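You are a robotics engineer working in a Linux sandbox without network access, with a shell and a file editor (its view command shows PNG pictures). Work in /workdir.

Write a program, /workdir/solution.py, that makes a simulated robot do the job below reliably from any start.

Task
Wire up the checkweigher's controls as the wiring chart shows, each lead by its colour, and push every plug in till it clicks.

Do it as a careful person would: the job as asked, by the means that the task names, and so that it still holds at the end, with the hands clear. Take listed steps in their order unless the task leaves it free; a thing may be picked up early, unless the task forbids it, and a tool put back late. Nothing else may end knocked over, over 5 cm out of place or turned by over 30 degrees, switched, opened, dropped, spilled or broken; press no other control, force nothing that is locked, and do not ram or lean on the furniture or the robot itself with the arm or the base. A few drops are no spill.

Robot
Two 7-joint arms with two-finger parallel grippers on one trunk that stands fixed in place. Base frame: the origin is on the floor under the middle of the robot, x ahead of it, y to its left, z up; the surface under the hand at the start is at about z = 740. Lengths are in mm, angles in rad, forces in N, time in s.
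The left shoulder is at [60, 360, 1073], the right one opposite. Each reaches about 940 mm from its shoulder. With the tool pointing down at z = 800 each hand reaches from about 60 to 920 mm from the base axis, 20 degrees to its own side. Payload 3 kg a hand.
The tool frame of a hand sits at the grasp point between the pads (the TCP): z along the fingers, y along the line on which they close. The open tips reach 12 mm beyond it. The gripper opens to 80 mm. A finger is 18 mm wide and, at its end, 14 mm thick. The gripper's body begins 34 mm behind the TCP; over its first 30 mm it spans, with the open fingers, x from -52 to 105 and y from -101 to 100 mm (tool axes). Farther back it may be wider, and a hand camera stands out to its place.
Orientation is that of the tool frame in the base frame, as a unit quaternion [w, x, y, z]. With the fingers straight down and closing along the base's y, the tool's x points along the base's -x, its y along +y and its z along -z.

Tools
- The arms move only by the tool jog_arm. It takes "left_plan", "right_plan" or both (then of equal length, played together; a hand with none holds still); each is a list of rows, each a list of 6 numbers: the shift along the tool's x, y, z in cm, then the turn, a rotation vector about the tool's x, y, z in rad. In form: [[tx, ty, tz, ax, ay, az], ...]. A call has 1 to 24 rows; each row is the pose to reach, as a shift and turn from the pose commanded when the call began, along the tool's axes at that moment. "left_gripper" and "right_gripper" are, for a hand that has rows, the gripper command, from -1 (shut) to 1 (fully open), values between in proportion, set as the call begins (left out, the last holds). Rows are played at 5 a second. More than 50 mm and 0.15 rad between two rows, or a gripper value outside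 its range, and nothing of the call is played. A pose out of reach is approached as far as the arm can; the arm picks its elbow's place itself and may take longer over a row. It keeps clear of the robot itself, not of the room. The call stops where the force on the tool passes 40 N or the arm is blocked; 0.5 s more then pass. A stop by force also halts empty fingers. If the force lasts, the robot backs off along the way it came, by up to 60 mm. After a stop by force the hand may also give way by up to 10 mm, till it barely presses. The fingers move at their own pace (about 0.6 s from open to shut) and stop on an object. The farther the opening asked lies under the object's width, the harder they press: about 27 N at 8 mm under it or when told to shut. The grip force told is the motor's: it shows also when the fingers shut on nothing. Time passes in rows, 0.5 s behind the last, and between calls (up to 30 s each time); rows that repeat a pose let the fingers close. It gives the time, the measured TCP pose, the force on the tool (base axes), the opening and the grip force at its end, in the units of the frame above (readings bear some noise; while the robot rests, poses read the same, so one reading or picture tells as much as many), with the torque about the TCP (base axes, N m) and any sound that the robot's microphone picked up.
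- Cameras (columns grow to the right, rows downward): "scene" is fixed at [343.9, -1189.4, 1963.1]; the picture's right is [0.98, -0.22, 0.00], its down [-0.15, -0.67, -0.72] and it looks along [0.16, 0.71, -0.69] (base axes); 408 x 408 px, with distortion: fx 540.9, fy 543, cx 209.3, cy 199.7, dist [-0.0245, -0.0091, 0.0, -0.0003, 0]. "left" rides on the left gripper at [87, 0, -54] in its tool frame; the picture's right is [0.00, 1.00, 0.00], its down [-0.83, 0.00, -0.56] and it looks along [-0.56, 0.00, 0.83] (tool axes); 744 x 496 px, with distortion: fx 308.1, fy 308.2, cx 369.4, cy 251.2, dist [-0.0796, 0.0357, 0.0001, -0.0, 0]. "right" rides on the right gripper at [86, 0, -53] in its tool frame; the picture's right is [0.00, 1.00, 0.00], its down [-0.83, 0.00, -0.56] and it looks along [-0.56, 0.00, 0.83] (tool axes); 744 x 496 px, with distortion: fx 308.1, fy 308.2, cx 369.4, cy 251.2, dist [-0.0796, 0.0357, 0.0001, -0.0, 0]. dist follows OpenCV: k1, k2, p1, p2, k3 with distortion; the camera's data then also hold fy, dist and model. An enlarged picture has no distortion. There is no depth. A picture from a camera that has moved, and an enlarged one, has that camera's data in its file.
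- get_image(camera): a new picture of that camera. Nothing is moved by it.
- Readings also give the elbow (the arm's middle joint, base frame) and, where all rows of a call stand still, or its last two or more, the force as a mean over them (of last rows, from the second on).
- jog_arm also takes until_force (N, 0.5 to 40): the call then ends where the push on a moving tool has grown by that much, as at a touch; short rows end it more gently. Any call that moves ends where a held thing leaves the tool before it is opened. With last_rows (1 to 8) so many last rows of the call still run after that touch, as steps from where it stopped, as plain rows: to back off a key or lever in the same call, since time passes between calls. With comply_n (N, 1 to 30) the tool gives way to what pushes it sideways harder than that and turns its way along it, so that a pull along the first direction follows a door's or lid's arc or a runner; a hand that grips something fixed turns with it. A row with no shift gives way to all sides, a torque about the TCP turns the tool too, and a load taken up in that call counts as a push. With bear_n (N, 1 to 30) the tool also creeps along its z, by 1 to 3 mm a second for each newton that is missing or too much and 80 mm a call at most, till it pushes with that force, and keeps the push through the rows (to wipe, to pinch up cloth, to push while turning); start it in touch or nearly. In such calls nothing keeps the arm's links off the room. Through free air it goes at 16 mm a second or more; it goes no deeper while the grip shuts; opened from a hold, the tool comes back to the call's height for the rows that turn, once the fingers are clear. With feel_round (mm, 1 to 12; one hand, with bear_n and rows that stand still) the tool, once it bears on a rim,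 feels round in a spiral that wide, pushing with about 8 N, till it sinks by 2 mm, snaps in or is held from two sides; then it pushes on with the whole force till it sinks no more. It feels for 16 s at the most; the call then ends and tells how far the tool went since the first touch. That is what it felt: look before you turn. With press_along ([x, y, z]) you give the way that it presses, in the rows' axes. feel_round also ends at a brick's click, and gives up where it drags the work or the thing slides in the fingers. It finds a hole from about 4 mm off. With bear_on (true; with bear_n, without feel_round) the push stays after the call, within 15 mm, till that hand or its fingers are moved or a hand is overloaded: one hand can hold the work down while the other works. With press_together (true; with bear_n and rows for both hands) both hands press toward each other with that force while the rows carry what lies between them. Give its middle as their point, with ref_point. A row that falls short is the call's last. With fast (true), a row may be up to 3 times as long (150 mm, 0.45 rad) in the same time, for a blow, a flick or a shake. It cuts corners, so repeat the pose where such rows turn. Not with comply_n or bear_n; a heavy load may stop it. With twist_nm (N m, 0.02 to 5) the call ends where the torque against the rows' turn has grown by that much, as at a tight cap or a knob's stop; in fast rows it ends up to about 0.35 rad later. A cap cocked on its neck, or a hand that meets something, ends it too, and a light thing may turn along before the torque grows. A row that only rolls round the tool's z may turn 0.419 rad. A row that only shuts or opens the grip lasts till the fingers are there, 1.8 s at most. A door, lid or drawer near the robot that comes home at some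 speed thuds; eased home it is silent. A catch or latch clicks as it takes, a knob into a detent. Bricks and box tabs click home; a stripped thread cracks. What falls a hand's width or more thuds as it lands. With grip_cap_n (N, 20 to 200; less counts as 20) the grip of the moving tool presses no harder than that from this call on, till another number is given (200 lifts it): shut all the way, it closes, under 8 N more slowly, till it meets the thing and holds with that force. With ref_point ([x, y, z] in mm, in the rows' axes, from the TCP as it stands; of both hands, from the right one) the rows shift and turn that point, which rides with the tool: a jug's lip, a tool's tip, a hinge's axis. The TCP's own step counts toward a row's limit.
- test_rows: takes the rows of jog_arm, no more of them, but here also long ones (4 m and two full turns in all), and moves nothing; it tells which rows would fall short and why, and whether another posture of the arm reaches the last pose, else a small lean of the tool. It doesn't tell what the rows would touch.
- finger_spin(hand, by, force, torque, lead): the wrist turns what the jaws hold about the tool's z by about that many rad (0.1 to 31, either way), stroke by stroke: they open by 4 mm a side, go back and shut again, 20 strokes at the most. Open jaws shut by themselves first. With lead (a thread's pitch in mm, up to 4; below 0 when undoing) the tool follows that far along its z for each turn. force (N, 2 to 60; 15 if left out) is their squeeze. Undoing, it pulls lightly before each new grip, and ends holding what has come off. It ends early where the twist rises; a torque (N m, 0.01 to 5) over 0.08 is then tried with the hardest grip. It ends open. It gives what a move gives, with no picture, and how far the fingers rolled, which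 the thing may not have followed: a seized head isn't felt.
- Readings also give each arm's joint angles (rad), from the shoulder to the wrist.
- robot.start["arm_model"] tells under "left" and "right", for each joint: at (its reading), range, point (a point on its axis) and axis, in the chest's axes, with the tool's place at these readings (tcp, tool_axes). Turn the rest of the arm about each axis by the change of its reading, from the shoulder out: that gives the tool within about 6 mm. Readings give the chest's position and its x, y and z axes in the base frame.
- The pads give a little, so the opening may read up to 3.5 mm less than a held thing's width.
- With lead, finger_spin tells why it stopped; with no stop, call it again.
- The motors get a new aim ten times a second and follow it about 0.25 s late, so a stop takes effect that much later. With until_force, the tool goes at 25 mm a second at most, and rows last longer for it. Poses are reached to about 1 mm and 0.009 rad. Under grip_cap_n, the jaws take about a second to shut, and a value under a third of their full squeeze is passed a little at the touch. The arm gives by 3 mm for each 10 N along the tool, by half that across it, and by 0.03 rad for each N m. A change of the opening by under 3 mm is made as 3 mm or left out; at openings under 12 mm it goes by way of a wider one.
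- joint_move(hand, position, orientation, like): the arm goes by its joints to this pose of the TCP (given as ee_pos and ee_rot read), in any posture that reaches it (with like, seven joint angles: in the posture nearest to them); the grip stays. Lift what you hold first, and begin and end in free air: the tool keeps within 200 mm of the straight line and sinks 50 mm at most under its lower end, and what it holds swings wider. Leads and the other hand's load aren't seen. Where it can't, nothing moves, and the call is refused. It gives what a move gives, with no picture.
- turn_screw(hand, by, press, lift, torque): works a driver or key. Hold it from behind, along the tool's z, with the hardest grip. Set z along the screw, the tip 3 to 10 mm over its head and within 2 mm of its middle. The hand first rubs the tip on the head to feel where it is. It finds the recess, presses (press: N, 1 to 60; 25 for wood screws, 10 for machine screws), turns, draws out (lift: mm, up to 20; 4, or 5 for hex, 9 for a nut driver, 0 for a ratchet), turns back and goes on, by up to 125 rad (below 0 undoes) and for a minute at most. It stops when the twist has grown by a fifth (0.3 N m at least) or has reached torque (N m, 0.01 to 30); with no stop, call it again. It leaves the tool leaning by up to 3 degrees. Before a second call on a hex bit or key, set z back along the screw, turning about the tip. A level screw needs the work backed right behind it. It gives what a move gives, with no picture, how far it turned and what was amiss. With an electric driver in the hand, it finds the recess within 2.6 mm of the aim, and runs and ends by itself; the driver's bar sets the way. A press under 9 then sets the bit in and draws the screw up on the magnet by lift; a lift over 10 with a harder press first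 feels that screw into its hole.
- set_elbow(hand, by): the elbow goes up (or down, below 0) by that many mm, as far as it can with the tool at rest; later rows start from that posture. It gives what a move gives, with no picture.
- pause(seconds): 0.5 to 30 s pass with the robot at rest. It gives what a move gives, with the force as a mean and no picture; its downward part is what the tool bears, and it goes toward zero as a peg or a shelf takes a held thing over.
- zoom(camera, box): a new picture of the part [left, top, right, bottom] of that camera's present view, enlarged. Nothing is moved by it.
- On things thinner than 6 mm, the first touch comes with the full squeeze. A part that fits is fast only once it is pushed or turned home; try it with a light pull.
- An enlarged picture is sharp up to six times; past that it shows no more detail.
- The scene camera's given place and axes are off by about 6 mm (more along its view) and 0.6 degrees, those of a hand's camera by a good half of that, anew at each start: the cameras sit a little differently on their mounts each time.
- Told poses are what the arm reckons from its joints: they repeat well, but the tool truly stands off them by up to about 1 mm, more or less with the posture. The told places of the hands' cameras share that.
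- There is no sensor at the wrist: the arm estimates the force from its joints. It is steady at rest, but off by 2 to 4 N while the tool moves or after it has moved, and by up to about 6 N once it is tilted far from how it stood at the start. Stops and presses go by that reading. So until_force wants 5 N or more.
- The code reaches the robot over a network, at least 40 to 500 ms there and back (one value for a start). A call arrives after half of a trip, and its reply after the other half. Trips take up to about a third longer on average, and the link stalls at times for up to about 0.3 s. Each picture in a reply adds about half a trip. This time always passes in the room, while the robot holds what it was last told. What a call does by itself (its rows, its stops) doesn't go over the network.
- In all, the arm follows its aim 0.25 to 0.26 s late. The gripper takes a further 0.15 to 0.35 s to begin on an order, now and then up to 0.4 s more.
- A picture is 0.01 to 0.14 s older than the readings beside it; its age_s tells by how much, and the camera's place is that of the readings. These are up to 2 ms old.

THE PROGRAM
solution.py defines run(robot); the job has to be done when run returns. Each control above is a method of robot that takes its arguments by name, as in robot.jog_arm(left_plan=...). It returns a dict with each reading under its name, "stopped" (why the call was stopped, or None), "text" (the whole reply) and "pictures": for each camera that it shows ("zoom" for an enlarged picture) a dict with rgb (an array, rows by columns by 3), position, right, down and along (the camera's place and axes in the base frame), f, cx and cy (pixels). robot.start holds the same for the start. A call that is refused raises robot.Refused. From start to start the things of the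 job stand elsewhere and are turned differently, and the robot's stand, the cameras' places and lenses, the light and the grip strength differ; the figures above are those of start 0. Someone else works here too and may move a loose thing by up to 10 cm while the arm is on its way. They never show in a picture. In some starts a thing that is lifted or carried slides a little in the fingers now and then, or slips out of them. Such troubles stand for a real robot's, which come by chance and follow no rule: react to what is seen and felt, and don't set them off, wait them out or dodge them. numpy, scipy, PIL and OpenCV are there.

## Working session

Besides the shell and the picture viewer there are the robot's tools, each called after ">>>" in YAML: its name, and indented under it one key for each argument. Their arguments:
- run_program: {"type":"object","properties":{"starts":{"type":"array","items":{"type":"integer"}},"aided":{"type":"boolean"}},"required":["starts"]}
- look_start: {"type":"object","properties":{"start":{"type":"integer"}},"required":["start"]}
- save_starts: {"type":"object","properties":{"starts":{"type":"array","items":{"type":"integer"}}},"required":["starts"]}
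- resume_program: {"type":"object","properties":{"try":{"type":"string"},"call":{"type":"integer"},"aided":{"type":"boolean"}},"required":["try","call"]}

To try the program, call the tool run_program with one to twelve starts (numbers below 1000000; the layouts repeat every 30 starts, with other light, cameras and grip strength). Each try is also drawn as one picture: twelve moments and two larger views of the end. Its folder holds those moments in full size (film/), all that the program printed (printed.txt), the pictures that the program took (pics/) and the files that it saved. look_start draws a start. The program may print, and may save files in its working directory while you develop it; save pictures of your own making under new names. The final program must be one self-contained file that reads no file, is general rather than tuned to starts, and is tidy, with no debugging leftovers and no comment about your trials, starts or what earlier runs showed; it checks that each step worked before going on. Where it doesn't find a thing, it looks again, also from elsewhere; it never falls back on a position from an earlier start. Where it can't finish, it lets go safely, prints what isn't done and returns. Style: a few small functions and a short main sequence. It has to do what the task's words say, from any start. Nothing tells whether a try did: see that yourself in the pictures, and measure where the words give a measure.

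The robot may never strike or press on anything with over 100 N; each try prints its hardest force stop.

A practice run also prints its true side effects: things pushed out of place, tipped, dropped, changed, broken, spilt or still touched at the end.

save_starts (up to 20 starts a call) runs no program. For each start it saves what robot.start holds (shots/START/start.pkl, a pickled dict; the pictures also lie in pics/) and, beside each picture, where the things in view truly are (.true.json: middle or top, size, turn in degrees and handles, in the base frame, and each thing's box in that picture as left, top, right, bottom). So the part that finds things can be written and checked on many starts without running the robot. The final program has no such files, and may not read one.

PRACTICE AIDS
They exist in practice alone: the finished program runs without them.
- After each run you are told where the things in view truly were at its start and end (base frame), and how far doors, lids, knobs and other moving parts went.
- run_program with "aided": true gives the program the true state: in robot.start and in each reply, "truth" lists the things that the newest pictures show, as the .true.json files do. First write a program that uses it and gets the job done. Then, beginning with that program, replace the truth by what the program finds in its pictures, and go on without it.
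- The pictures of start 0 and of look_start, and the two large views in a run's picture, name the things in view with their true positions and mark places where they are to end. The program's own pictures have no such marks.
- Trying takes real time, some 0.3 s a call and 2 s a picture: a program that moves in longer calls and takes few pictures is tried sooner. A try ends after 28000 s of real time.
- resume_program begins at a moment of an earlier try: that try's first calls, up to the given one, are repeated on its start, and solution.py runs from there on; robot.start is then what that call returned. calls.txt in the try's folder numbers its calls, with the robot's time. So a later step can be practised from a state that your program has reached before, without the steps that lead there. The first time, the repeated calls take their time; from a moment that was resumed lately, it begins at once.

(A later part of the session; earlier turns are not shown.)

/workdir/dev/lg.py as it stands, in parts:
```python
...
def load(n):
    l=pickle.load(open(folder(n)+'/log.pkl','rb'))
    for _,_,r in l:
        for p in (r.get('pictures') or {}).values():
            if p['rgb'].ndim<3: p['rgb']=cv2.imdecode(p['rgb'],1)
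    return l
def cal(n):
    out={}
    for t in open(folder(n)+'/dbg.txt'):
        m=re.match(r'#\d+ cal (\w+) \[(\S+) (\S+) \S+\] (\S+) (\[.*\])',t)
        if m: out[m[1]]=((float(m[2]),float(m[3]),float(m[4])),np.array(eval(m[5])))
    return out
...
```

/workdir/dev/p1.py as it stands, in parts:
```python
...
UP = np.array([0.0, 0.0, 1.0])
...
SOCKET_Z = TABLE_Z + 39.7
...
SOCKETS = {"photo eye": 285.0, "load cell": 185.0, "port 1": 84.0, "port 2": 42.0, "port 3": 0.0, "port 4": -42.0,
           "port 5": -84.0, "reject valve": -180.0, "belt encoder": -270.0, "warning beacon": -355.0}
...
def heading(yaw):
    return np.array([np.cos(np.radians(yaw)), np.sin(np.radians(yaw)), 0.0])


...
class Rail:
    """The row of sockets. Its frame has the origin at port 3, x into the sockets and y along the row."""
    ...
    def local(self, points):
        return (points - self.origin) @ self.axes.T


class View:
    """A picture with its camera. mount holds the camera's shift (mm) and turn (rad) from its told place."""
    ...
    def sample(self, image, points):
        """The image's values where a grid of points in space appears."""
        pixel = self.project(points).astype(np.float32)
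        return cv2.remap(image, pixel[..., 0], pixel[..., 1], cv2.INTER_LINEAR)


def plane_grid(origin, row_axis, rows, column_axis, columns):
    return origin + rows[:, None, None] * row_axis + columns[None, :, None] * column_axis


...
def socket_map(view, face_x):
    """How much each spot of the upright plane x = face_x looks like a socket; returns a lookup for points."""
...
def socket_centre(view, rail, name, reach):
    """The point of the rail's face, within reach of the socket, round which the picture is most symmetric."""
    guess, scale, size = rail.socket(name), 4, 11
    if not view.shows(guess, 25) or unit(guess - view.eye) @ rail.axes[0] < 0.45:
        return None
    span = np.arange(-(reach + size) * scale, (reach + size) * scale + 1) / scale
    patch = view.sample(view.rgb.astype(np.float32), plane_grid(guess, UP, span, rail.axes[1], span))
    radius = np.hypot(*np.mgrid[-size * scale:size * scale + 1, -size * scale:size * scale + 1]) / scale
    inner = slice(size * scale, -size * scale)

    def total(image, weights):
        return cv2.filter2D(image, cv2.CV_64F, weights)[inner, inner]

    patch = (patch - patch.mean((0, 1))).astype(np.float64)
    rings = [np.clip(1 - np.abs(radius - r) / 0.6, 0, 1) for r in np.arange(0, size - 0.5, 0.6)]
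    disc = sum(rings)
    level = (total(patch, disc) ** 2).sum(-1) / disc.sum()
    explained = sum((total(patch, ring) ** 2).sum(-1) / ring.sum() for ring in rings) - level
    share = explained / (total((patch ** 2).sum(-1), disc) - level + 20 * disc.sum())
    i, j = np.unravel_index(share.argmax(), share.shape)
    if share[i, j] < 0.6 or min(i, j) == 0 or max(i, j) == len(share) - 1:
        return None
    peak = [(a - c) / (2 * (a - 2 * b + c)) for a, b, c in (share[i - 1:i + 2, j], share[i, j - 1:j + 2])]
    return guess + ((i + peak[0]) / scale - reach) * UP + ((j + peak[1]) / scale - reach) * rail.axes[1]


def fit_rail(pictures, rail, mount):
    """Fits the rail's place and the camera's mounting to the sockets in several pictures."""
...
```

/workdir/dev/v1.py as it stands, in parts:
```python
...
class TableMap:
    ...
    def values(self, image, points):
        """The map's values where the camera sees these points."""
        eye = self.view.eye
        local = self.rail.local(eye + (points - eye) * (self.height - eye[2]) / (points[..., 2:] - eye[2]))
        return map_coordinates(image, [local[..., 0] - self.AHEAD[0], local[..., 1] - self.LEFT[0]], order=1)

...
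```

View /workdir/runs/020_start45/pics/005_left.png

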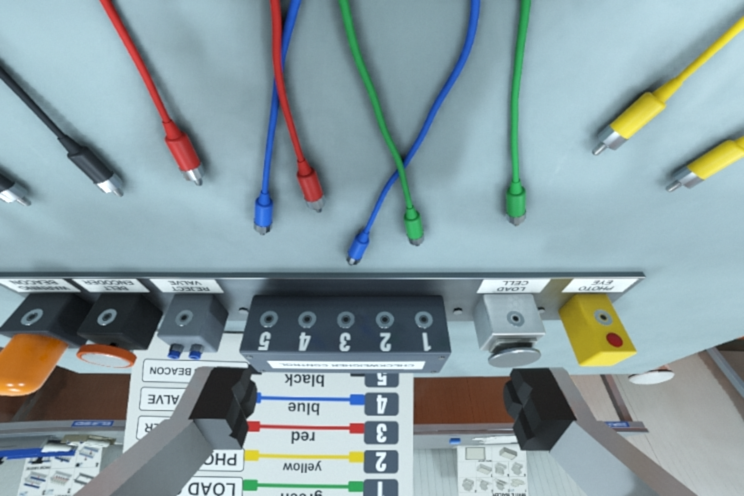

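```bash
cd /workdir; cat > dev/t9.py <<'E'
# hypotheses of find_rail on logged first pictures
import sys; sys.path.insert(0,'dev')
from lg import *
exec(open('dev/p1.py').read())
def hyp(view):
    lefts, offsets = np.arange(-300.0, 300.0, 2), np.array(list(SOCKETS.values()))
    best=np.zeros(len(lefts)); arg=[None]*len(lefts)
    for face_x in np.arange(view.eye[0] + 150, 900, 50):
        lookup, aheads = socket_map(view, face_x), face_x + np.arange(-26.0, 26.0, 2)
        origins = plane_grid(UP * SOCKET_Z, heading(0), aheads, heading(90), lefts)
        for yaw in np.arange(-20.0, 20.5, 1.0):
            each = lookup(origins[:, :, None] + offsets[:, None] * heading(yaw + 90)); total=each.sum(-1)
            i=total.argmax(0); t=total.max(0)
            for j in np.nonzero(t>best)[0]: best[j]=t[j]; arg[j]=(aheads[i[j]],lefts[j],yaw,each[i[j],j].round(2).tolist())
    out=[]
    for j in np.argsort(-best):
        if all(abs(lefts[j]-o[1][1])>20 for o in out): out.append((round(best[j],2),arg[j]))
        if len(out)==3: break
    return out
def one(d):
    l=pickle.load(open(d+'/log.pkl','rb'))
    i=[k for k,x in enumerate(l) if x[0]=='get_image'][0]
    p=l[i][2]['pictures']['left']; p['rgb']=cv2.imdecode(p['rgb'],1)
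    return d.split('/')[-1],hyp(View(p))
if __name__=='__main__':
    from multiprocessing import Pool
    ds=[d for run in sys.argv[1:] for d in sorted(glob.glob(f'/workdir/runs/{int(run):03d}_*'))]
    for n,h in Pool(4).imap(one,ds):
        print(n,[(s,a[:3]) for s,a in h]); print('     ',h[0][1][3]); 
        if h[0][0]-h[1][0]<1: print('     ',h[1][1][3])
E
nproc; time python3 dev/t9.py 20 14 12 | sed 's/np.float64//g;s/np.float32//g'
```

```text
2
020_start30 [((7.5), ((759.3), (28.0), (0.0))), ((3.91), ((761.3), (114.0), (0.0))), ((3.72), ((761.3), (-14.0), (1.0)))]
      [0.46000000834465027, 0.0, 0.8899999856948853, 0.9200000166893005, 0.9100000262260437, 0.8700000047683716, 0.9200000166893005, 0.75, 0.9100000262260437, 0.8700000047683716]
020_start31 [((2.68), ((700.8), (-14.0), (0.0))), ((2.66), ((700.8), (28.0), (0.0))), ((2.55), ((696.8), (-94.0), (-2.0)))]
      [0.0, 0.0, 0.7900000214576721, 0.8700000047683716, 0.7099999785423279, 0.25, 0.0, 0.029999999329447746, 0.029999999329447746, 0.0]
      [0.0, 0.0, 0.05000000074505806, 0.7900000214576721, 0.8700000047683716, 0.7099999785423279, 0.25, 0.0, 0.0, 0.0]
020_start32 [((4.18), ((717.0), (-24.0), (-2.0))), ((3.23), ((715.0), (-66.0), (-1.0))), ((3.11), ((717.0), (18.0), (-1.0)))]
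      [0.019999999552965164, 0.0, 0.5799999833106995, 0.7599999904632568, 0.8500000238418579, 0.8199999928474426, 0.7900000214576721, 0.3100000023841858, 0.05000000074505806, 0.0]
      [0.019999999552965164, 0.009999999776482582, 0.75, 0.8299999833106995, 0.800000011920929, 0.7900000214576721, 0.0, 0.0, 0.019999999552965164, 0.0]
020_start33 [((5.09), ((700.8), (-66.0), (1.0))), ((3.51), ((704.8), (-26.0), (0.0))), ((3.51), ((702.8), (-150.0), (0.0)))]
      [0.009999999776482582, 0.0, 0.5400000214576721, 0.8100000023841858, 0.8500000238418579, 0.8799999952316284, 0.8500000238418579, 0.5899999737739563, 0.5600000023841858, 0.0]
020_start34 [((5.5), ((654.0), (-18.0), (1.0))), ((3.7), ((654.0), (-60.0), (1.0))), ((3.64), ((652.0), (24.0), (0.0)))]
      [0.0, 0.0, 0.8500000238418579, 0.9300000071525574, 0.9200000166893005, 0.8700000047683716, 0.8399999737739563, 0.5299999713897705, 0.5600000023841858, 0.0]
020_start35 [((4.52), ((755.0), (76.0), (1.0))), ((3.56), ((751.0), (-6.0), (1.0))), ((3.44), ((755.0), (118.0), (-1.0)))]
      [0.0, 0.0, 0.8100000023841858, 0.8899999856948853, 0.8899999856948853, 0.7900000214576721, 0.7400000095367432, 0.019999999552965164, 0.25999999046325684, 0.12999999523162842]
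      [0.0, 0.03999999910593033, 0.7400000095367432, 0.7799999713897705, 0.8199999928474426, 0.029999999329447746, 0.03999999910593033, 0.7099999785423279, 0.38999998569488525, 0.009999999776482582]
020_start36 [((7.06), ((661.7), (78.0), (0.0))), ((3.76), ((661.7), (164.0), (0.0))), ((3.65), ((663.7), (36.0), (2.0)))]
      [0.1599999964237213, 0.0, 0.9200000166893005, 0.8799999952316284, 0.9100000262260437, 0.9100000262260437, 0.9300000071525574, 0.7799999713897705, 0.8700000047683716, 0.6899999976158142]
020_start39 [((7.12), ((705.1), (32.0), (1.0))), ((3.83), ((705.1), (74.0), (0.0))), ((3.79), ((703.1), (-52.0), (1.0)))]
      [0.03999999910593033, 0.0, 0.9300000071525574, 0.9200000166893005, 0.8600000143051147, 0.9300000071525574, 0.8999999761581421, 0.6899999976158142, 0.9100000262260437, 0.9399999976158142]
020_start40 [((6.72), ((760.7), (28.0), (-1.0))), ((3.83), ((764.7), (112.0), (-1.0))), ((3.53), ((760.7), (70.0), (-2.0)))]
      [0.0, 0.0, 0.8299999833106995, 0.8999999761581421, 0.8500000238418579, 0.8600000143051147, 0.8299999833106995, 0.7099999785423279, 0.8999999761581421, 0.8399999737739563]
020_start42 [((6.28), ((660.7), (-20.0), (0.0))), ((3.78), ((660.7), (66.0), (0.0))), ((3.67), ((660.7), (-62.0), (-1.0)))]
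      [0.05999999865889549, 0.0, 0.8199999928474426, 0.9100000262260437, 0.8899999856948853, 0.9399999976158142, 0.9300000071525574, 0.7900000214576721, 0.9300000071525574, 0.0]
020_start43 [((6.0), ((718.8), (-20.0), (0.0))), ((3.73), ((718.8), (22.0), (0.0))), ((3.62), ((714.8), (-102.0), (0.0)))]
      [0.38999998569488525, 0.0, 0.8799999952316284, 0.8799999952316284, 0.9200000166893005, 0.8899999856948853, 0.9200000166893005, 0.6600000262260437, 0.4699999988079071, 0.0]
020_start45 [((3.01), ((722.5), (118.0), (3.0))), ((2.76), ((722.5), (-10.0), (-1.0))), ((2.69), ((722.5), (32.0), (-1.0)))]
      [0.05999999865889549, 0.0, 0.07000000029802322, 0.009999999776482582, 0.6700000166893005, 0.9200000166893005, 0.6899999976158142, 0.550000011920929, 0.03999999910593033, 0.0]
      [0.029999999329447746, 0.009999999776482582, 0.7599999904632568, 0.9100000262260437, 0.7300000190734863, 0.2199999988079071, 0.10999999940395355, 0.0, 0.0, 0.0]
014_start11 [((6.12), ((655.6), (-22.0), (0.0))), ((3.62), ((657.6), (62.0), (0.0))), ((3.56), ((657.6), (-64.0), (0.0)))]
      [0.11999999731779099, 0.0, 0.7900000214576721, 0.8199999928474426, 0.9300000071525574, 0.9200000166893005, 0.8899999856948853, 0.7799999713897705, 0.8700000047683716, 0.0]
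014_start12 [((4.62), ((664.4), (-22.0), (-1.0))), ((3.69), ((664.4), (62.0), (0.0))), ((3.65), ((666.4), (20.0), (-2.0)))]
      [0.0, 0.0, 0.8600000143051147, 0.9300000071525574, 0.9599999785423279, 0.8799999952316284, 0.6899999976158142, 0.23000000417232513, 0.07000000029802322, 0.0]
      [0.05000000074505806, 0.009999999776482582, 0.07999999821186066, 0.0, 0.8700000047683716, 0.9300000071525574, 0.9599999785423279, 0.0, 0.7900000214576721, 0.0]
014_start13 [((6.69), ((711.2), (-20.0), (0.0))), ((3.74), ((711.2), (66.0), (0.0))), ((3.71), ((709.2), (22.0), (0.0)))]
      [0.38999998569488525, 0.0, 0.9200000166893005, 0.8700000047683716, 0.8899999856948853, 0.9100000262260437, 0.949999988079071, 0.800000011920929, 0.9700000286102295, 0.0]
014_start14 [((6.22), ((708.8), (-72.0), (0.0))), ((3.66), ((710.8), (12.0), (0.0))), ((3.65), ((708.8), (-114.0), (1.0)))]
      [0.07999999821186066, 0.0, 0.8899999856948853, 0.8100000023841858, 0.9100000262260437, 0.949999988079071, 0.9300000071525574, 0.7699999809265137, 0.8999999761581421, 0.0]
014_start15 [((6.53), ((704.4), (32.0), (1.0))), ((3.64), ((702.4), (-52.0), (1.0))), ((3.6), ((704.4), (74.0), (-1.0)))]
      [0.0, 0.0, 0.8600000143051147, 0.8799999952316284, 0.8700000047683716, 0.8700000047683716, 0.8600000143051147, 0.6399999856948853, 0.8100000023841858, 0.7300000190734863]
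014_start16 [((6.39), ((760.8), (126.0), (0.0))), ((3.71), ((756.8), (40.0), (1.0))), ((3.47), ((762.8), (210.0), (0.0)))]
      [0.15000000596046448, 0.0, 0.8299999833106995, 0.8299999833106995, 0.8399999737739563, 0.8700000047683716, 0.8399999737739563, 0.2800000011920929, 0.8600000143051147, 0.9100000262260437]
014_start17 [((7.36), ((756.6), (78.0), (0.0))), ((3.87), ((758.6), (162.0), (0.0))), ((3.7), ((756.6), (36.0), (1.0)))]
      [0.4399999976158142, 0.0, 0.8899999856948853, 0.8500000238418579, 0.949999988079071, 0.8999999761581421, 0.8899999856948853, 0.550000011920929, 0.9599999785423279, 0.9300000071525574]
014_start18 [((5.49), ((759.1), (126.0), (0.0))), ((3.74), ((757.1), (42.0), (0.0))), ((3.64), ((755.1), (84.0), (-2.0)))]
      [0.14000000059604645, 0.0, 0.33000001311302185, 0.8299999833106995, 0.800000011920929, 0.8399999737739563, 0.8399999737739563, 0.4000000059604645, 0.44999998807907104, 0.8600000143051147]
014_start19 [((6.82), ((758.4), (84.0), (0.0))), ((4.1), ((754.4), (-2.0), (1.0))), ((3.64), ((756.4), (40.0), (2.0)))]
      [0.36000001430511475, 0.0, 0.7400000095367432, 0.7799999713897705, 0.8600000143051147, 0.8500000238418579, 0.8799999952316284, 0.5899999737739563, 0.9399999976158142, 0.8199999928474426]
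014_start4 [((6.28), ((657.0), (-20.0), (0.0))), ((3.51), ((657.0), (-62.0), (0.0))), ((3.5), ((657.0), (22.0), (-1.0)))]
      [0.3199999928474426, 0.0, 0.8600000143051147, 0.8899999856948853, 0.8600000143051147, 0.8700000047683716, 0.8799999952316284, 0.75, 0.8600000143051147, 0.0]
014_start7 [((6.84), ((710.5), (-74.0), (0.0))), ((3.8), ((710.5), (-116.0), (0.0))), ((3.75), ((710.5), (-32.0), (0.0)))]
      [0.44999998807907104, 0.0, 0.9300000071525574, 0.9200000166893005, 0.9200000166893005, 0.9700000286102295, 0.9599999785423279, 0.7799999713897705, 0.9200000166893005, 0.0]
014_start8 [((3.42), ((725.3), (28.0), (-2.0))), ((2.85), ((721.3), (-12.0), (-1.0))), ((2.77), ((723.3), (118.0), (2.0)))]
      [0.009999999776482582, 0.0, 0.0, 0.019999999552965164, 0.46000000834465027, 0.8899999856948853, 0.8999999761581421, 0.3799999952316284, 0.38999998569488525, 0.3799999952316284]
      [0.029999999329447746, 0.009999999776482582, 0.3799999952316284, 0.800000011920929, 0.8399999737739563, 0.7599999904632568, 0.03999999910593033, 0.0, 0.0, 0.0]
012_start1 [((6.08), ((706.4), (-24.0), (0.0))), ((3.73), ((702.4), (60.0), (1.0))), ((3.67), ((704.4), (18.0), (-1.0)))]
      [0.07000000029802322, 0.0, 0.8500000238418579, 0.8799999952316284, 0.8999999761581421, 0.8600000143051147, 0.8999999761581421, 0.6800000071525574, 0.949999988079071, 0.0]
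012_start10 [((7.36), ((759.3), (32.0), (0.0))), ((3.85), ((761.3), (116.0), (0.0))), ((3.76), ((759.3), (74.0), (1.0)))]
      [0.36000001430511475, 0.0, 0.9200000166893005, 0.9200000166893005, 0.9100000262260437, 0.8899999856948853, 0.8199999928474426, 0.7099999785423279, 0.8999999761581421, 0.9399999976158142]
012_start11 [((6.02), ((655.2), (-22.0), (0.0))), ((3.58), ((657.2), (62.0), (0.0))), ((3.48), ((657.2), (-64.0), (0.0)))]
      [0.12999999523162842, 0.0, 0.7900000214576721, 0.7900000214576721, 0.8999999761581421, 0.9100000262260437, 0.8799999952316284, 0.7699999809265137, 0.8500000238418579, 0.0]
012_start2 [((6.48), ((706.3), (-22.0), (0.0))), ((3.77), ((706.3), (62.0), (0.0))), ((3.68), ((708.3), (20.0), (0.0)))]
      [0.41999998688697815, 0.0, 0.8899999856948853, 0.8799999952316284, 0.9300000071525574, 0.9100000262260437, 0.8999999761581421, 0.7200000286102295, 0.8399999737739563, 0.0]
012_start3 [((4.65), ((702.8), (-66.0), (1.0))), ((3.53), ((704.8), (-150.0), (0.0))), ((3.47), ((702.8), (-106.0), (3.0)))]
      [0.0, 0.0, 0.7200000286102295, 0.8899999856948853, 0.8999999761581421, 0.8799999952316284, 0.7599999904632568, 0.33000001311302185, 0.18000000715255737, 0.0]
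012_start4 [((6.23), ((657.2), (-20.0), (0.0))), ((3.47), ((657.2), (-62.0), (1.0))), ((3.45), ((655.2), (22.0), (0.0)))]
      [0.3100000023841858, 0.0, 0.8299999833106995, 0.8700000047683716, 0.8899999856948853, 0.8500000238418579, 0.8500000238418579, 0.7400000095367432, 0.8899999856948853, 0.0]
012_start5 [((7.03), ((759.4), (80.0), (0.0))), ((3.77), ((757.4), (-4.0), (0.0))), ((3.74), ((761.4), (166.0), (0.0)))]
      [0.28999999165534973, 0.0, 0.8799999952316284, 0.8999999761581421, 0.9100000262260437, 0.8500000238418579, 0.8899999856948853, 0.46000000834465027, 0.9300000071525574, 0.9200000166893005]
012_start7 [((6.84), ((710.5), (-74.0), (0.0))), ((3.8), ((710.5), (-116.0), (0.0))), ((3.75), ((710.5), (-32.0), (0.0)))]
      [0.44999998807907104, 0.0, 0.9300000071525574, 0.9200000166893005, 0.9200000166893005, 0.9700000286102295, 0.9599999785423279, 0.7799999713897705, 0.9200000166893005, 0.0]
012_start8 [((3.42), ((725.3), (28.0), (-2.0))), ((2.85), ((721.3), (-12.0), (-1.0))), ((2.77), ((723.3), (118.0), (2.0)))]
      [0.009999999776482582, 0.0, 0.0, 0.019999999552965164, 0.46000000834465027, 0.8899999856948853, 0.8999999761581421, 0.3799999952316284, 0.38999998569488525, 0.3799999952316284]
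      [0.029999999329447746, 0.009999999776482582, 0.3799999952316284, 0.800000011920929, 0.8399999737739563, 0.7599999904632568, 0.03999999910593033, 0.0, 0.0, 0.0]
012_start9 [((5.6), ((702.9), (30.0), (1.0))), ((3.75), ((702.9), (-54.0), (1.0))), ((3.33), ((702.9), (70.0), (1.0)))]
      [0.0, 0.0, 0.3400000035762787, 0.6700000166893005, 0.7799999713897705, 0.8799999952316284, 0.8799999952316284, 0.6600000262260437, 0.7200000286102295, 0.6800000071525574]
real	0m30.633s
user	0m57.895s
sys	0m2.304s
```

```bash
cd /workdir; mkdir -p /tmp/hold; mv runs/020_start45/dbg.txt /tmp/hold/dbg45.txt; head -4 /tmp/hold/dbg45.txt > runs/020_start45/dbg.txt; python3 dev/sm.py 20 | grep -v "entry" | cut -c1-170; grep -h " cal " runs/020_*/dbg.txt
```

```text
===== 020_start30 #272 
#136    ! [] stopped in row 3 (left hand): the force on the tool changed by as much as was asked; the commanded pose now lies on the row's line, as fa  < yellow port 2 le
#137   grasp [-0.5 -0.6 2.7] 13.30 [-1.1 0.8 4.5]  < yellow port 2 left >
#141   held [0.7 0.1 -5.2] 3.45 0.42 13.10 yellow  < yellow port 2 left >
#144    ! [] stopped in row 7 (left hand): the force on the tool changed by as much as was asked; the commanded pose now lies on the row's line, as fa  < yellow port 2 le
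===== 020_start31 #253 
#12 cal left [710.2 -19.0 779.7] -0.00 [-1.275, 1.762, -6.976, -0.006, -0.009, -0.012] 21 0.16  <  >
#37   held [0.1 1.3 -0.2] 0.67 0.48 13.50 blue  < blue reject valve right >
#133   close [-116.9 310.0] 60.16 0.60  < yellow photo eye left >
#164   held [-0.2 1.2 -1.0] 0.53 0.50 13.50 red  < red belt encoder right >
#205   held [1.2 1.1 0.1] 0.19 0.44 13.50 black  < black warning beacon right >
#223    ! steep route [0.333, 0.367, -0.03, 2.368, 1.705, 0.113, -1.93]  < black port 5 right >
#235  check belt encoder [1.4 0.0 0.0] -0.24 0.42 red  <  >
#239  check port 5 [1.0 -0.2 0.0] 0.12 0.31 black  <  >
===== 020_start32 #292 
#89  seen green [-91.7 -86.6] -34.58 0.81 0.37  <  >
#95    ! [] stopped in row 3 (left hand): the force on the tool changed by as much as was asked; the commanded pose now lies on the row's line, as far  < green port 1 lef
#96   grasp [0.6 -0.9 7.2] 12.80 [0.3 -1.5 2.7]  < green port 1 left >
#100   held [-1.0 -0.3 -5.8] -4.87 0.44 12.80 green  < green port 1 left >
#103    ! [] stopped in row 7 (left hand): the force on the tool changed by as much as was asked; the commanded pose now lies on the row's line, as fa  < green port 1 lef
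#224   held [1.1 -0.2 -3.1] 10.21 0.53 12.80 black  < black warning beacon right >
#227    ! [] stopped in row 7 (right hand): the force on the tool changed by as much as was asked; the commanded pose now lies on the row's line, as f  < black warning be
===== 020_start33 #280 
#97    ! [] stopped in row 3 (right hand): the force on the tool changed by as much as was asked; the commanded pose now lies on the row's line, as fa  < green port 1 rig
#98   grasp [0.3 -0.4 6.0] 12.60 [0.5 0.0 2.1]  < green port 1 right >
#102   held [-2.1 0.2 -3.2] -8.20 0.38 12.60 green  < green port 1 right >
#105    ! [] stopped in row 7 (right hand): the force on the tool changed by as much as was asked; the commanded pose now lies on the row's line, as f  < green port 1 rig
#117   close [-145.4 -41.7] -58.95 0.52  < green port 1 right >
#230    ! steep route [1.182, 0.614, -0.96, 2.498, 2.002, 0.236, -1.272]  < black warning beacon right >
#278  check load cell [-0.9 0.3 0.0] 0.56 0.44 green  <  >
===== 020_start34 #273 
#161   grasp [0.1 0.2 0.2] 0.00 [0.6 -0.1 -0.1]  < red port 3 right >
#178   held [-2.5 -0.6 1.2] -3.89 0.53 13.30 red  < red port 3 right >
#198   held [4.3 -0.8 1.5] -5.92 0.45 12.90 red  < red belt encoder right >
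#201   push [6.1 0.1 -2.2] [-36.5 1.3 -1.9] 13.30   < red belt encoder right >
#243    ! steep route [0.164, 0.325, 0.11, 2.414, 1.991, 0.054, -2.185]  < black port 5 right >
===== 020_start35 #293 
#12 cal left [760.2 80.6 779.7] 0.14 [3.302, 1.006, -2.628, -0.004, -0.0, -0.003] 21 0.26  <  >
#100   held [0.1 -0.3 0.8] -4.76 0.53 13.20 green  < green port 1 left >
#247  check port 4 [-2.3 0.4 0.0] 0.02 0.49 blue  <  >
#256  check port 4 [-2.3 0.2 0.0] 0.11 0.49 blue  <  >
#258  check port 3 [-1.4 0.1 0.0] 0.77 0.48 red  <  >
#267  check port 3 [-1.5 0.2 0.0] 0.60 0.48 red  <  >
#269  check port 2 [-1.2 0.6 0.0] -0.31 0.53 yellow  <  >
#278  check port 2 [-1.3 0.6 0.0] 0.09 0.53 yellow  <  >
#280  check port 1 [-1.2 0.4 0.0] -0.25 0.48 green  <  >
#289  check port 1 [-1.3 0.4 0.0] -0.08 0.48 green  <  >
#291  check load cell [-1.1 0.3 0.0] -0.16 0.49 green  <  >
#293  check photo eye [-1.2 0.1 0.0] 0.33 0.54 yellow  <  >
===== 020_start36 #329 
#12 cal left [659.9 80.3 779.7] 0.00 [1.551, -0.724, 0.266, -0.001, 0.0, 0.008] 20 0.18  <  >
#100   held [-0.4 1.1 -0.9] 0.47 0.55 13.20 green  < green load cell left >
#149    ! []  OUT OF REACH  < yellow port 2 left >
#162    ! [] stopped in row 13 (left hand): the force on the tool changed by as much as was asked; the commanded pose now lies on the row's line, as f  < red port 3 left 
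#162   grasp [-0.9 -0.8 13.7] 22.50 [-2.9 0.8 -1.9]  < red port 3 left >
#215  seen black [-169.3 -171.1] -179.32 0.32 0.32  <  >
#218  seen black [-172.6 -171.9] 178.27 0.32 0.30  <  >
#221  seen black [-172.4 -173.6] 151.13 0.36 0.30  <  >
#225   close [-150.3 -171.4] -175.56 0.41  < black port 5 right >
#229  seen black [-169.3 -170.9] 179.70 0.33 0.32  <  >
#232  seen black [-174.7 -171.1] -4.80 0.31 0.30  <  >
#235  seen black [-173.4 -171.8] 146.52 0.37 0.30  <  >
#239   close [-150.2 -171.9] -174.49 0.40  < black port 5 right >
#243  seen black [-161.1 -172.9] 2.58 0.31 0.31  <  >
#246  seen black [-172.4 -172.0] 178.79 0.30 0.30  <  >
#249  seen black [-172.4 -172.1] 146.41 0.35 0.30  <  >
#256    ! [] stopped in row 3 (right hand): the force on the tool changed by as much as was asked; the commanded pose now lies on the row's line, as f  < black port 5 rig
#257   grasp [0.2 0.7 3.3] 13.20 [1.2 1.5 3.3]  < black port 5 right >
#261   held [0.5 0.3 -3.6] 1.37 0.50 13.20 black  < black port 5 right >
#264    ! [] stopped in row 7 (right hand): the force on the tool changed by as much as was asked; the commanded pose now lies on the row's line, as f  < black port 5 rig
#276    ! [] stopped in row 3 (right hand): the force on the tool changed by as much as was asked; the commanded pose now lies on the row's line, as f  < black port 5 rig
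#277   grasp [0.4 0.6 3.3] 13.40 [-1.4 2.8 1.2]  < black port 5 right >
#281   held [-1.3 -0.0 2.7] 7.74 0.47 13.40 black  < black port 5 right >
#319  check port 4 [-0.8 0.9 0.0] -2.07 0.45 blue  <  >
===== 020_start39 #273 
#37   held [-0.2 1.3 0.0] -0.82 0.62 13.30 blue  < blue reject valve right >
#164   held [-4.8 1.4 6.1] -5.43 0.41 13.70 red  < red belt encoder right >
#167    ! [] stopped in row 7 (right hand): the force on the tool changed by as much as was asked; the commanded pose now lies on the row's line, as f  < red belt encoder
#184   held [-2.6 1.4 -0.8] 0.86 0.60 13.30 red  < red belt encoder right >
#204   held [1.5 1.6 2.1] -4.91 0.53 13.30 red  < red port 3 right >
#225   held [1.6 1.3 0.3] 0.03 0.59 13.30 black  < black warning beacon right >
#245   held [0.6 1.2 -0.1] -0.14 0.57 13.30 black  < black port 5 right >
===== 020_start40 #267 
#182    ! [] stopped in row 15 (right hand): the force on the tool changed by as much as was asked; the commanded pose now lies on the row's line, as   < red port 3 right
#182   grasp [0.5 0.2 12.3] 23.20 [0.8 0.6 1.8]  < red port 3 right >
#190   close [-118.6 -18.6] 57.37 0.56  < red port 3 right >
===== 020_start42 #290 
#180   grasp [1.1 0.4 2.5] 13.30 [4.6 0.3 6.6]  < red port 3 right >
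#184   held [-5.7 0.7 -3.1] 1.00 0.44 13.30 red  < red port 3 right >
#187    ! [] stopped in row 7 (right hand): the force on the tool changed by as much as was asked; the commanded pose now lies on the row's line, as f  < red port 3 right
#203   held [0.3 1.1 0.6] -0.15 0.50 13.00 red  < red port 3 right >
#220   grasp [-2.1 -0.7 -0.9] 13.30 [0.7 -0.9 3.8]  < black warning beacon right >
#224   held [0.9 1.1 0.9] 0.03 0.44 13.30 black  < black warning beacon right >
#240   grasp [-2.2 -0.9 -0.8] 13.50 [0.2 -0.1 5.2]  < black port 5 right >
#244   held [-0.1 0.6 2.1] -5.76 0.41 13.50 black  < black port 5 right >
#258  check port 5 [-1.7 0.0 0.0] -0.46 0.29 black  <  >
#267  check port 5 [-1.4 0.7 0.0] 1.02 0.29 black  <  >
#269  check port 4 [-2.0 0.5 0.0] 0.21 0.41 blue  <  >
#278  check port 4 [-1.8 0.5 0.0] -0.44 0.41 blue  <  >
===== 020_start43 #264 
#155  seen red [-61.3 -179.2] -1.46 0.49 0.37  <  >
#186   held [-1.8 -0.1 -2.0] 0.17 0.51 13.30 red  < red port 3 right >
#239  check reject valve [-3.0 0.9 0.0] -2.10 0.42 blue  <  >
#248  check reject valve [-1.3 0.2 0.0] -0.39 0.45 blue  <  >
===== 020_start45 #38 Not done: the blue lead is not plugged into port 4.
Not done: the blue lead is not plugged into reject valve.
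Not done: the green lead is not plugged into port 1.
Not done: the green lead is not plugged into load cell.
Not done: the yellow lead is not plugged into port 2.
Not done: the yellow lead is not plugged into photo eye.
Not done: the red lead is not plugged into port 3.
Not done: the red lead is not plugged into belt encoder.
Not done: the black lead is not plugged into warning beacon.

#12 cal left [709.5 108.7 779.7] -5.21 [-0.958, -20.489, 6.17, -0.08, -0.027, 0.023] 7 0.41  <  >
#20 cal left [710.5 110.1 779.7] -4.85 [0.431, -22.733, 10.553, -0.092, -0.038, 0.012] 14 0.82  <  >
#12 cal left [759.9 30.6 779.7] 0.07 [1.937, -0.52, 0.645, -0.0, 0.0, 0.002] 20 0.08
#22 cal right [760.4 29.5 779.7] 0.00 [1.342, 1.745, 3.213, -0.005, 0.005, 0.003] 21 0.08
#12 cal left [710.2 -19.0 779.7] -0.00 [-1.275, 1.762, -6.976, -0.006, -0.009, -0.012] 21 0.16
#22 cal right [709.7 -19.1 779.7] -0.12 [2.757, -1.147, -0.709, 0.001, -0.003, 0.004] 21 0.14
#12 cal left [710.6 -20.0 779.7] 0.07 [-1.191, -1.561, 5.119, 0.002, 0.007, -0.003] 19 0.08
#22 cal right [710.4 -20.7 779.7] -0.05 [3.276, -0.59, 1.113, 0.001, -0.0, 0.007] 21 0.07
#12 cal left [709.4 -69.3 779.7] -0.01 [-0.197, 0.608, -2.338, -0.003, -0.001, -0.004] 22 0.08
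#22 cal right [708.9 -69.4 779.7] -0.11 [1.124, 0.597, 1.704, -0.002, -0.006, 0.007] 21 0.08
#12 cal left [659.5 -20.3 779.7] 0.02 [0.26, 2.755, -1.79, -0.003, -0.003, 0.005] 22 0.09
#22 cal right [658.3 -20.5 779.7] 0.06 [-0.539, -0.603, 0.913, -0.006, 0.002, -0.006] 21 0.07
#12 cal left [760.2 80.6 779.7] 0.14 [3.302, 1.006, -2.628, -0.004, -0.0, -0.003] 21 0.26
#22 cal right [758.6 80.8 779.7] -0.04 [0.417, -1.311, 1.262, -0.002, 0.003, 0.002] 21 0.09
#12 cal left [659.9 80.3 779.7] 0.00 [1.551, -0.724, 0.266, -0.001, 0.0, 0.008] 20 0.18
#22 cal right [660.4 80.0 779.7] 0.05 [0.884, 1.366, 2.842, -0.002, 0.001, -0.001] 21 0.08
#12 cal left [710.4 31.4 779.7] 0.09 [0.978, 1.918, 1.953, -0.003, -0.005, 0.006] 21 0.12
#22 cal right [710.2 31.1 779.7] 0.06 [0.863, -2.797, 1.752, -0.001, 0.0, 0.0] 21 0.10
#12 cal left [759.9 29.9 779.7] -0.03 [-0.046, 0.175, 3.529, -0.002, 0.003, -0.002] 20 0.13
#22 cal right [758.7 29.7 779.7] 0.04 [-1.096, 2.542, -3.275, -0.005, -0.001, -0.002] 21 0.12
#12 cal left [660.0 -20.1 779.7] 0.02 [-1.307, 2.738, 0.693, 0.008, 0.001, 0.003] 20 0.13
#22 cal right [658.9 -19.7 779.7] -0.14 [-2.79, 2.064, -1.137, -0.001, -0.003, 0.003] 20 0.11
#12 cal left [710.1 -20.6 779.7] 0.08 [1.424, -3.731, -9.16, 0.002, -0.004, 0.0] 19 0.14
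#22 cal right [710.6 -20.1 779.7] 0.04 [2.212, -1.441, 2.996, -0.001, -0.002, -0.002] 21 0.11
#12 cal left [709.5 108.7 779.7] -5.21 [-0.958, -20.489, 6.17, -0.08, -0.027, 0.023] 7 0.41
#20 cal left [710.5 110.1 779.7] -4.85 [0.431, -22.733, 10.553, -0.092, -0.038, 0.012] 14 0.82
#30 cal right [710.7 114.4 779.7] -0.05 [-1.236, -2.844, 0.691, 0.002, -0.0, 0.003] 10 0.13
#38 cal right [710.6 114.5 779.7] -0.09 [-1.222, -2.665, 0.81, 0.003, 0.001, 0.002] 21 0.13
```

```bash
cd /workdir; cp dev/p1.py dev/p1_v3.py; cat > dev/t10.py <<'E'
# residuals per socket in logged calibrations
import sys; sys.path.insert(0,'dev')
from lg import *
exec(open('dev/p1.py').read())
for n in sys.argv[1:]:
    l=load(n); C=cal(n)
    idx=[k for k,x in enumerate(l) if x[0]=='get_image'][1:9]
    for side,ks in (('left',idx[:4]),('right',idx[4:])):
        rail,mount=Rail(*C[side][0]),C[side][1]
        pics=[l[k][2]['pictures'][side] for k in ks]
        rail,mount,c,m=fit_rail(pics,rail,mount)
        print(n,side,rail.origin.round(2),round(rail.yaw,2),mount.round(4),c,round(m,2))
        for p in pics:
            v=View(p,mount); row=[]
            for name in SOCKETS:
                c=socket_centre(v,rail,name,4)
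                if c is not None: d=rail.local(c)-[0,SOCKETS[name],0]; row.append(f'{name[:4]+name[-1]} {d[1]:.1f},{d[2]:.1f}')
            print('    ',' | '.join(row))
E
python3 dev/t10.py 20:35 20:36 20:42 14:8 14:17 20:30
```

```text
20:35 left [760.19  80.62 779.7 ] 0.14 [ 3.3041e+00  9.9560e-01 -2.6327e+00 -4.4000e-03 -4.0000e-04 -2.9000e-03] 21 0.26
     loadl 0.0,-0.0 | port1 -0.2,-0.2 | port2 -0.1,-0.1 | port3 -0.1,-0.2 | port4 -0.2,-0.3 | port5 -0.2,-0.4
     loadl -0.2,0.3 | port1 -0.2,0.5 | port2 -0.0,0.4 | port3 -0.0,0.3 | port4 0.1,0.2 | port5 0.1,0.3 | rejee -0.0,0.2
     phote -0.2,0.3 | loadl 0.0,0.1 | port1 0.2,0.2 | port2 0.1,0.0 | port3 0.1,-0.0
     phote 0.7,-1.1 | loadl 0.3,-1.1 | port1 -0.3,-1.3
20:35 right [758.58  80.77 779.7 ] -0.04 [ 0.4096 -1.3044  1.2635 -0.0018  0.0032  0.0019] 21 0.09
     port1 0.1,-0.2 | port2 0.1,-0.1 | port3 0.1,-0.0 | port4 0.1,0.1 | port5 0.2,-0.1 | rejee 0.2,-0.2
     port1 0.1,0.1 | port2 -0.0,0.1 | port3 -0.2,0.1 | port4 -0.1,0.2 | port5 -0.1,0.1 | rejee -0.2,0.0 | beltr 0.0,0.1
     port4 -0.1,0.1 | port5 -0.2,-0.0 | rejee -0.2,0.1 | beltr -0.1,0.1 | warnn 0.1,0.0
     rejee 0.2,-0.4 | beltr 0.0,-0.3 | warnn 0.0,-0.0
20:36 left [659.91  80.33 779.7 ] 0.0 [ 1.5594e+00 -7.2440e-01  2.6190e-01 -1.5000e-03  3.0000e-04  7.5000e-03] 20 0.18
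     loadl 1.6,-0.6 | port1 0.2,-0.2 | port2 0.1,-0.1 | port3 -0.1,0.2 | port4 -0.1,0.4 | port5 0.3,0.4
     loadl -0.4,-0.1 | port1 -0.2,0.2 | port2 -0.2,0.0 | port3 -0.0,-0.1 | port4 0.1,-0.1 | port5 -0.1,-0.3 | rejee -0.4,-0.5
     phote -0.2,0.1 | loadl 0.0,0.1 | port1 0.1,0.0 | port2 -0.1,0.0
     phote 0.1,-0.1 | loadl 0.4,0.1 | port1 -0.0,0.3
20:36 right [660.39  80.02 779.7 ] 0.05 [ 8.8650e-01  1.3561e+00  2.8458e+00 -2.0000e-03  1.0000e-03 -1.0000e-03] 21 0.09
     port1 0.1,-0.2 | port2 0.0,-0.1 | port3 0.1,-0.0 | port4 0.1,0.0 | port5 0.1,0.0 | rejee -0.2,-0.2
     port1 0.0,-0.0 | port2 -0.0,0.1 | port3 -0.0,0.2 | port4 -0.0,0.2 | port5 0.1,0.1 | rejee -0.0,-0.0 | beltr 0.1,0.0
     port4 -0.0,-0.0 | port5 0.0,0.0 | rejee -0.0,0.1 | beltr 0.1,0.2 | warnn 0.1,0.1
     rejee -0.2,-0.3 | beltr -0.2,-0.2 | warnn -0.1,-0.2
20:42 left [660.   -20.08 779.7 ] 0.02 [-1.3111e+00  2.7539e+00  6.9160e-01  8.5000e-03  1.1000e-03  2.9000e-03] 20 0.13
     loadl 0.2,0.1 | port1 0.0,0.1 | port2 0.0,-0.0 | port3 -0.1,-0.0 | port4 -0.1,-0.2 | port5 -0.1,-0.3
     loadl -0.2,-0.1 | port1 -0.3,0.3 | port2 -0.1,0.4 | port3 -0.0,0.2 | port4 0.0,0.1 | port5 0.0,0.1 | rejee -0.1,0.1
     phote -0.1,-0.2 | loadl 0.0,-0.2 | port1 0.2,-0.1 | port2 0.1,0.0
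     phote 0.2,-0.3 | loadl 0.3,-0.2 | port1 0.1,0.1
20:42 right [658.89 -19.65 779.7 ] -0.14 [-2.7842e+00  2.0558e+00 -1.1321e+00 -1.4000e-03 -2.9000e-03  3.0000e-03] 20 0.11
     port1 0.1,-0.2 | port2 0.1,-0.1 | port3 0.0,0.0 | port4 0.0,0.1 | port5 -0.0,0.1 | rejee -0.2,-0.1
     port1 0.2,0.1 | port2 0.0,0.2 | port3 0.0,0.3 | port4 0.0,0.3 | port5 0.1,0.3 | rejee 0.0,0.0 | beltr 0.2,0.1
     port5 -0.3,-0.2 | rejee -0.2,-0.1 | beltr -0.0,-0.1 | warnn 0.2,-0.2
     rejee 0.0,-0.3 | beltr -0.1,-0.1 | warnn -0.1,-0.2
14:8 left [710.53  30.32 779.7 ] 0.28 [-1.5566e+00 -3.1378e+00  7.0218e+00  7.1000e-03 -3.0000e-03 -6.5000e-03] 18 0.1
     loadl -0.0,0.1 | port1 -0.2,0.1 | port2 -0.1,-0.0 | port3 -0.0,-0.1 | port4 -0.0,-0.2 | port5 -0.1,-0.3
     loadl 0.1,0.1 | port1 0.0,0.3 | port2 0.1,0.2 | port3 0.1,0.2 | port4 0.1,0.1 | port5 -0.0,0.1
     phote -0.4,-0.2 | loadl -0.0,-0.1 | port1 0.1,0.0 | port2 0.1,0.1
     phote 0.1,-0.1 | loadl 0.0,-0.3
14:8 right [709.33  30.99 779.7 ] 0.08 [ 4.461e-01 -7.188e-01  3.889e-01  4.000e-04 -4.200e-03 -5.800e-03] 20 0.24
     port1 0.1,-0.3 | port2 0.2,-0.3 | port3 0.1,-0.1 | port4 0.1,-0.1 | port5 -0.0,0.0 | rejee -0.1,-0.2
     port1 -0.1,0.2 | port2 -0.1,0.2 | port3 -0.1,0.2 | port4 -0.1,0.3 | port5 0.0,0.3 | rejee 0.1,0.0 | beltr 0.2,0.1
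     port5 0.0,0.1 | rejee 0.2,0.2 | beltr 0.3,0.3 | warnn 0.4,0.2
     rejee -0.6,-1.3 | beltr -0.4,-0.8 | warnn -0.2,-0.4
14:17 left [759.39  81.16 779.7 ] -0.17 [ 1.0858e+00  1.2271e+00  3.4671e+00 -2.0000e-04  1.6000e-03 -4.0000e-04] 20 0.2
     loadl 0.9,-0.3 | port1 0.3,0.0 | port2 0.3,0.1 | port3 0.2,0.3 | port4 0.3,0.3 | port5 0.3,0.3
     loadl -0.2,-0.3 | port1 -0.3,0.0 | port2 -0.3,0.0 | port3 -0.2,-0.1 | port4 -0.1,-0.1 | port5 -0.2,-0.2 | rejee -0.2,-0.2
     phote -0.0,-0.4 | loadl -0.2,-0.3 | port1 -0.5,-0.2 | port2 -0.5,-0.2
     phote 0.0,0.2 | loadl 0.4,0.4 | port1 0.8,0.5
14:17 right [759.05  80.9  779.7 ] -0.12 [ 2.5610e-01 -1.6624e+00  3.9693e+00  6.0000e-04 -5.0000e-04  1.0000e-04] 20 0.1
     port1 0.2,-0.2 | port2 0.2,-0.2 | port3 0.1,-0.1 | port4 0.1,0.0 | port5 0.2,0.1 | rejee 0.3,-0.1
     port1 0.0,0.0 | port2 -0.1,0.0 | port3 -0.2,0.1 | port4 -0.1,0.1 | port5 -0.1,0.2 | rejee -0.2,-0.0 | beltr -0.0,0.0
     port5 -0.3,0.1 | rejee -0.2,0.2 | beltr -0.1,0.2 | warnn 0.0,0.1
     rejee 0.3,-0.4 | beltr 0.1,-0.2 | warnn 0.0,-0.1
20:30 left [759.92  30.65 779.7 ] 0.07 [ 1.9401e+00 -5.0910e-01  6.4380e-01 -3.0000e-04  4.0000e-04  1.8000e-03] 20 0.08
     loadl 0.2,-0.0 | port1 -0.0,-0.1 | port2 -0.0,0.1 | port3 -0.1,-0.0 | port4 -0.0,0.0 | port5 -0.1,-0.1
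     loadl -0.1,-0.0 | port1 -0.0,0.2 | port2 0.0,0.2 | port3 0.1,0.2 | port4 -0.0,0.1 | port5 -0.0,-0.0 | rejee -0.2,-0.2
     phote -0.1,-0.0 | loadl 0.1,0.0 | port1 0.1,0.1 | port2 0.1,0.0
     phote 0.0,-0.4 | loadl 0.1,-0.1 | port1 0.1,-0.1
20:30 right [760.35  29.55 779.7 ] 0.0 [ 1.3428e+00  1.7488e+00  3.2160e+00 -5.2000e-03  5.1000e-03  2.9000e-03] 21 0.08
     port1 0.0,-0.1 | port2 0.1,-0.1 | port3 0.0,0.1 | port4 0.1,0.1 | port5 0.1,0.0 | rejee -0.0,-0.2
     port1 -0.2,-0.1 | port2 -0.1,0.0 | port3 -0.1,0.1 | port4 -0.1,0.1 | port5 0.0,0.0 | rejee -0.2,-0.1 | beltr -0.1,-0.0
     port4 0.1,-0.0 | port5 0.1,0.0 | rejee 0.1,0.1 | beltr 0.2,0.2 | warnn 0.2,0.2
     rejee -0.1,-0.2 | beltr -0.0,-0.1 | warnn 0.0,0.0
```

```bash
cd /workdir; cat dev/seat.py; python3 dev/seat.py 14 | cut -c1-260 | head -70
```

```text
# history of the seated plugs' true poses
import sys; sys.path.insert(0,'dev')
from lg import *
RAILS={0:(760,30),1:(710,-20),2:(710,-20),3:(710,-70),4:(660,-20),5:(760,80),6:(660,80),7:(710,-70),8:(710,30),9:(710,30),10:(760,30),11:(660,-20),12:(660,-20),13:(710,-20),14:(710,-70),15:(710,30),16:(760,130),17:(760,80),18:(760,130),19:(760,80)}
S={"photo eye": 285.0, "load cell": 185.0, "port 1": 84.0, "port 2": 42.0, "port 3": 0.0, "port 4": -42.0,"port 5": -84.0, "reject valve": -180.0, "belt encoder": -270.0, "warning beacon": -355.0}
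for d in sorted(glob.glob(f'/workdir/runs/{int(sys.argv[1]):03d}_*'),key=lambda d:int(d.split('start')[-1])):
    s=int(d.split('start')[-1]); X,Y=RAILS[s%30]
    l=pickle.load(open(d+'/log.pkl','rb')); H={k:[] for k in S}
    for i,(n,kw,r) in enumerate(l):
        for t in r.get('truth',[]):
            if 'plug' in t['name']:
                for k,v in S.items():
                    c=np.array(t['centre'])-[X-15,Y+v,780]
                    if abs(c[0])<3 and abs(c[1])<4 and abs(c[2])<4:
                        e=(int(c[0]),int(t['yaw']+90),int(t['tilt']-90))
                        if not H[k] or H[k][-1][1]!=e: H[k].append((i,e))
    print('==',s,{k:len(h) for k,h in H.items() if not h} or '')
    for k,h in H.items():
        if h and (h[-1][1][0]<0 or max(map(abs,h[-1][1][1:]))>2): print('  ',k,' '.join(f'#{i}:{e[0]},{e[1]},{e[2]}' for i,e in h[-9:]))
== 4 
   port 4 #60:0,0,0 #158:0,3,0 #160:-1,3,0 #162:-1,2,0 #171:-1,2,1
== 7 
   load cell #103:0,0,0 #104:0,0,1 #135:-1,3,2 #139:-1,4,0 #147:-1,3,0 #148:-1,2,1
== 8 
   reject valve #40:0,0,-1 #41:0,0,0 #187:0,-1,3 #188:0,0,3 #197:-1,1,4 #198:-1,1,5 #200:-1,1,4 #201:-1,1,3
== 11 
== 12 
== 13 
   reject valve #40:0,0,0 #178:-1,-7,8 #181:-2,-2,4 #186:-2,-1,4 #240:-2,0,4 #241:0,0,3 #242:0,0,4 #243:0,0,3
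== 14 
== 15 
== 16 
== 17 
== 18 
== 19 
```

```bash
cd /workdir; cat dev/pics.py; sed -n '/#190/,/#290/p' runs/020_start36/dbg.txt | cut -c1-140 | head -70
```

```text
# python3 dev/pics.py RUN:START i j k ... : pictures of these calls, upright
import sys; sys.path.insert(0,'dev')
from lg import *
l=load(sys.argv[1]); ims=[]
for i in map(int,sys.argv[2:]):
    im=list(l[i][2]['pictures'].values())[0]['rgb'][::-1,::-1]
    im=cv2.resize(im,None,fx=440/im.shape[0],fy=440/im.shape[0],interpolation=cv2.INTER_AREA); cv2.putText(im,str(i),(5,20),0,.7,(255,0,255),2); ims.append(im)
rows=[[]]
for im in ims:
    if sum(x.shape[1] for x in rows[-1])+im.shape[1]>1800: rows.append([])
    rows[-1].append(im)
rows=[np.hstack(r) for r in rows]; W=max(r.shape[1] for r in rows)
cv2.imwrite('v/a.png',np.vstack([np.pad(r,((0,0),(0,W-r.shape[1]),(0,0))) for r in rows])[...,::-1])
```

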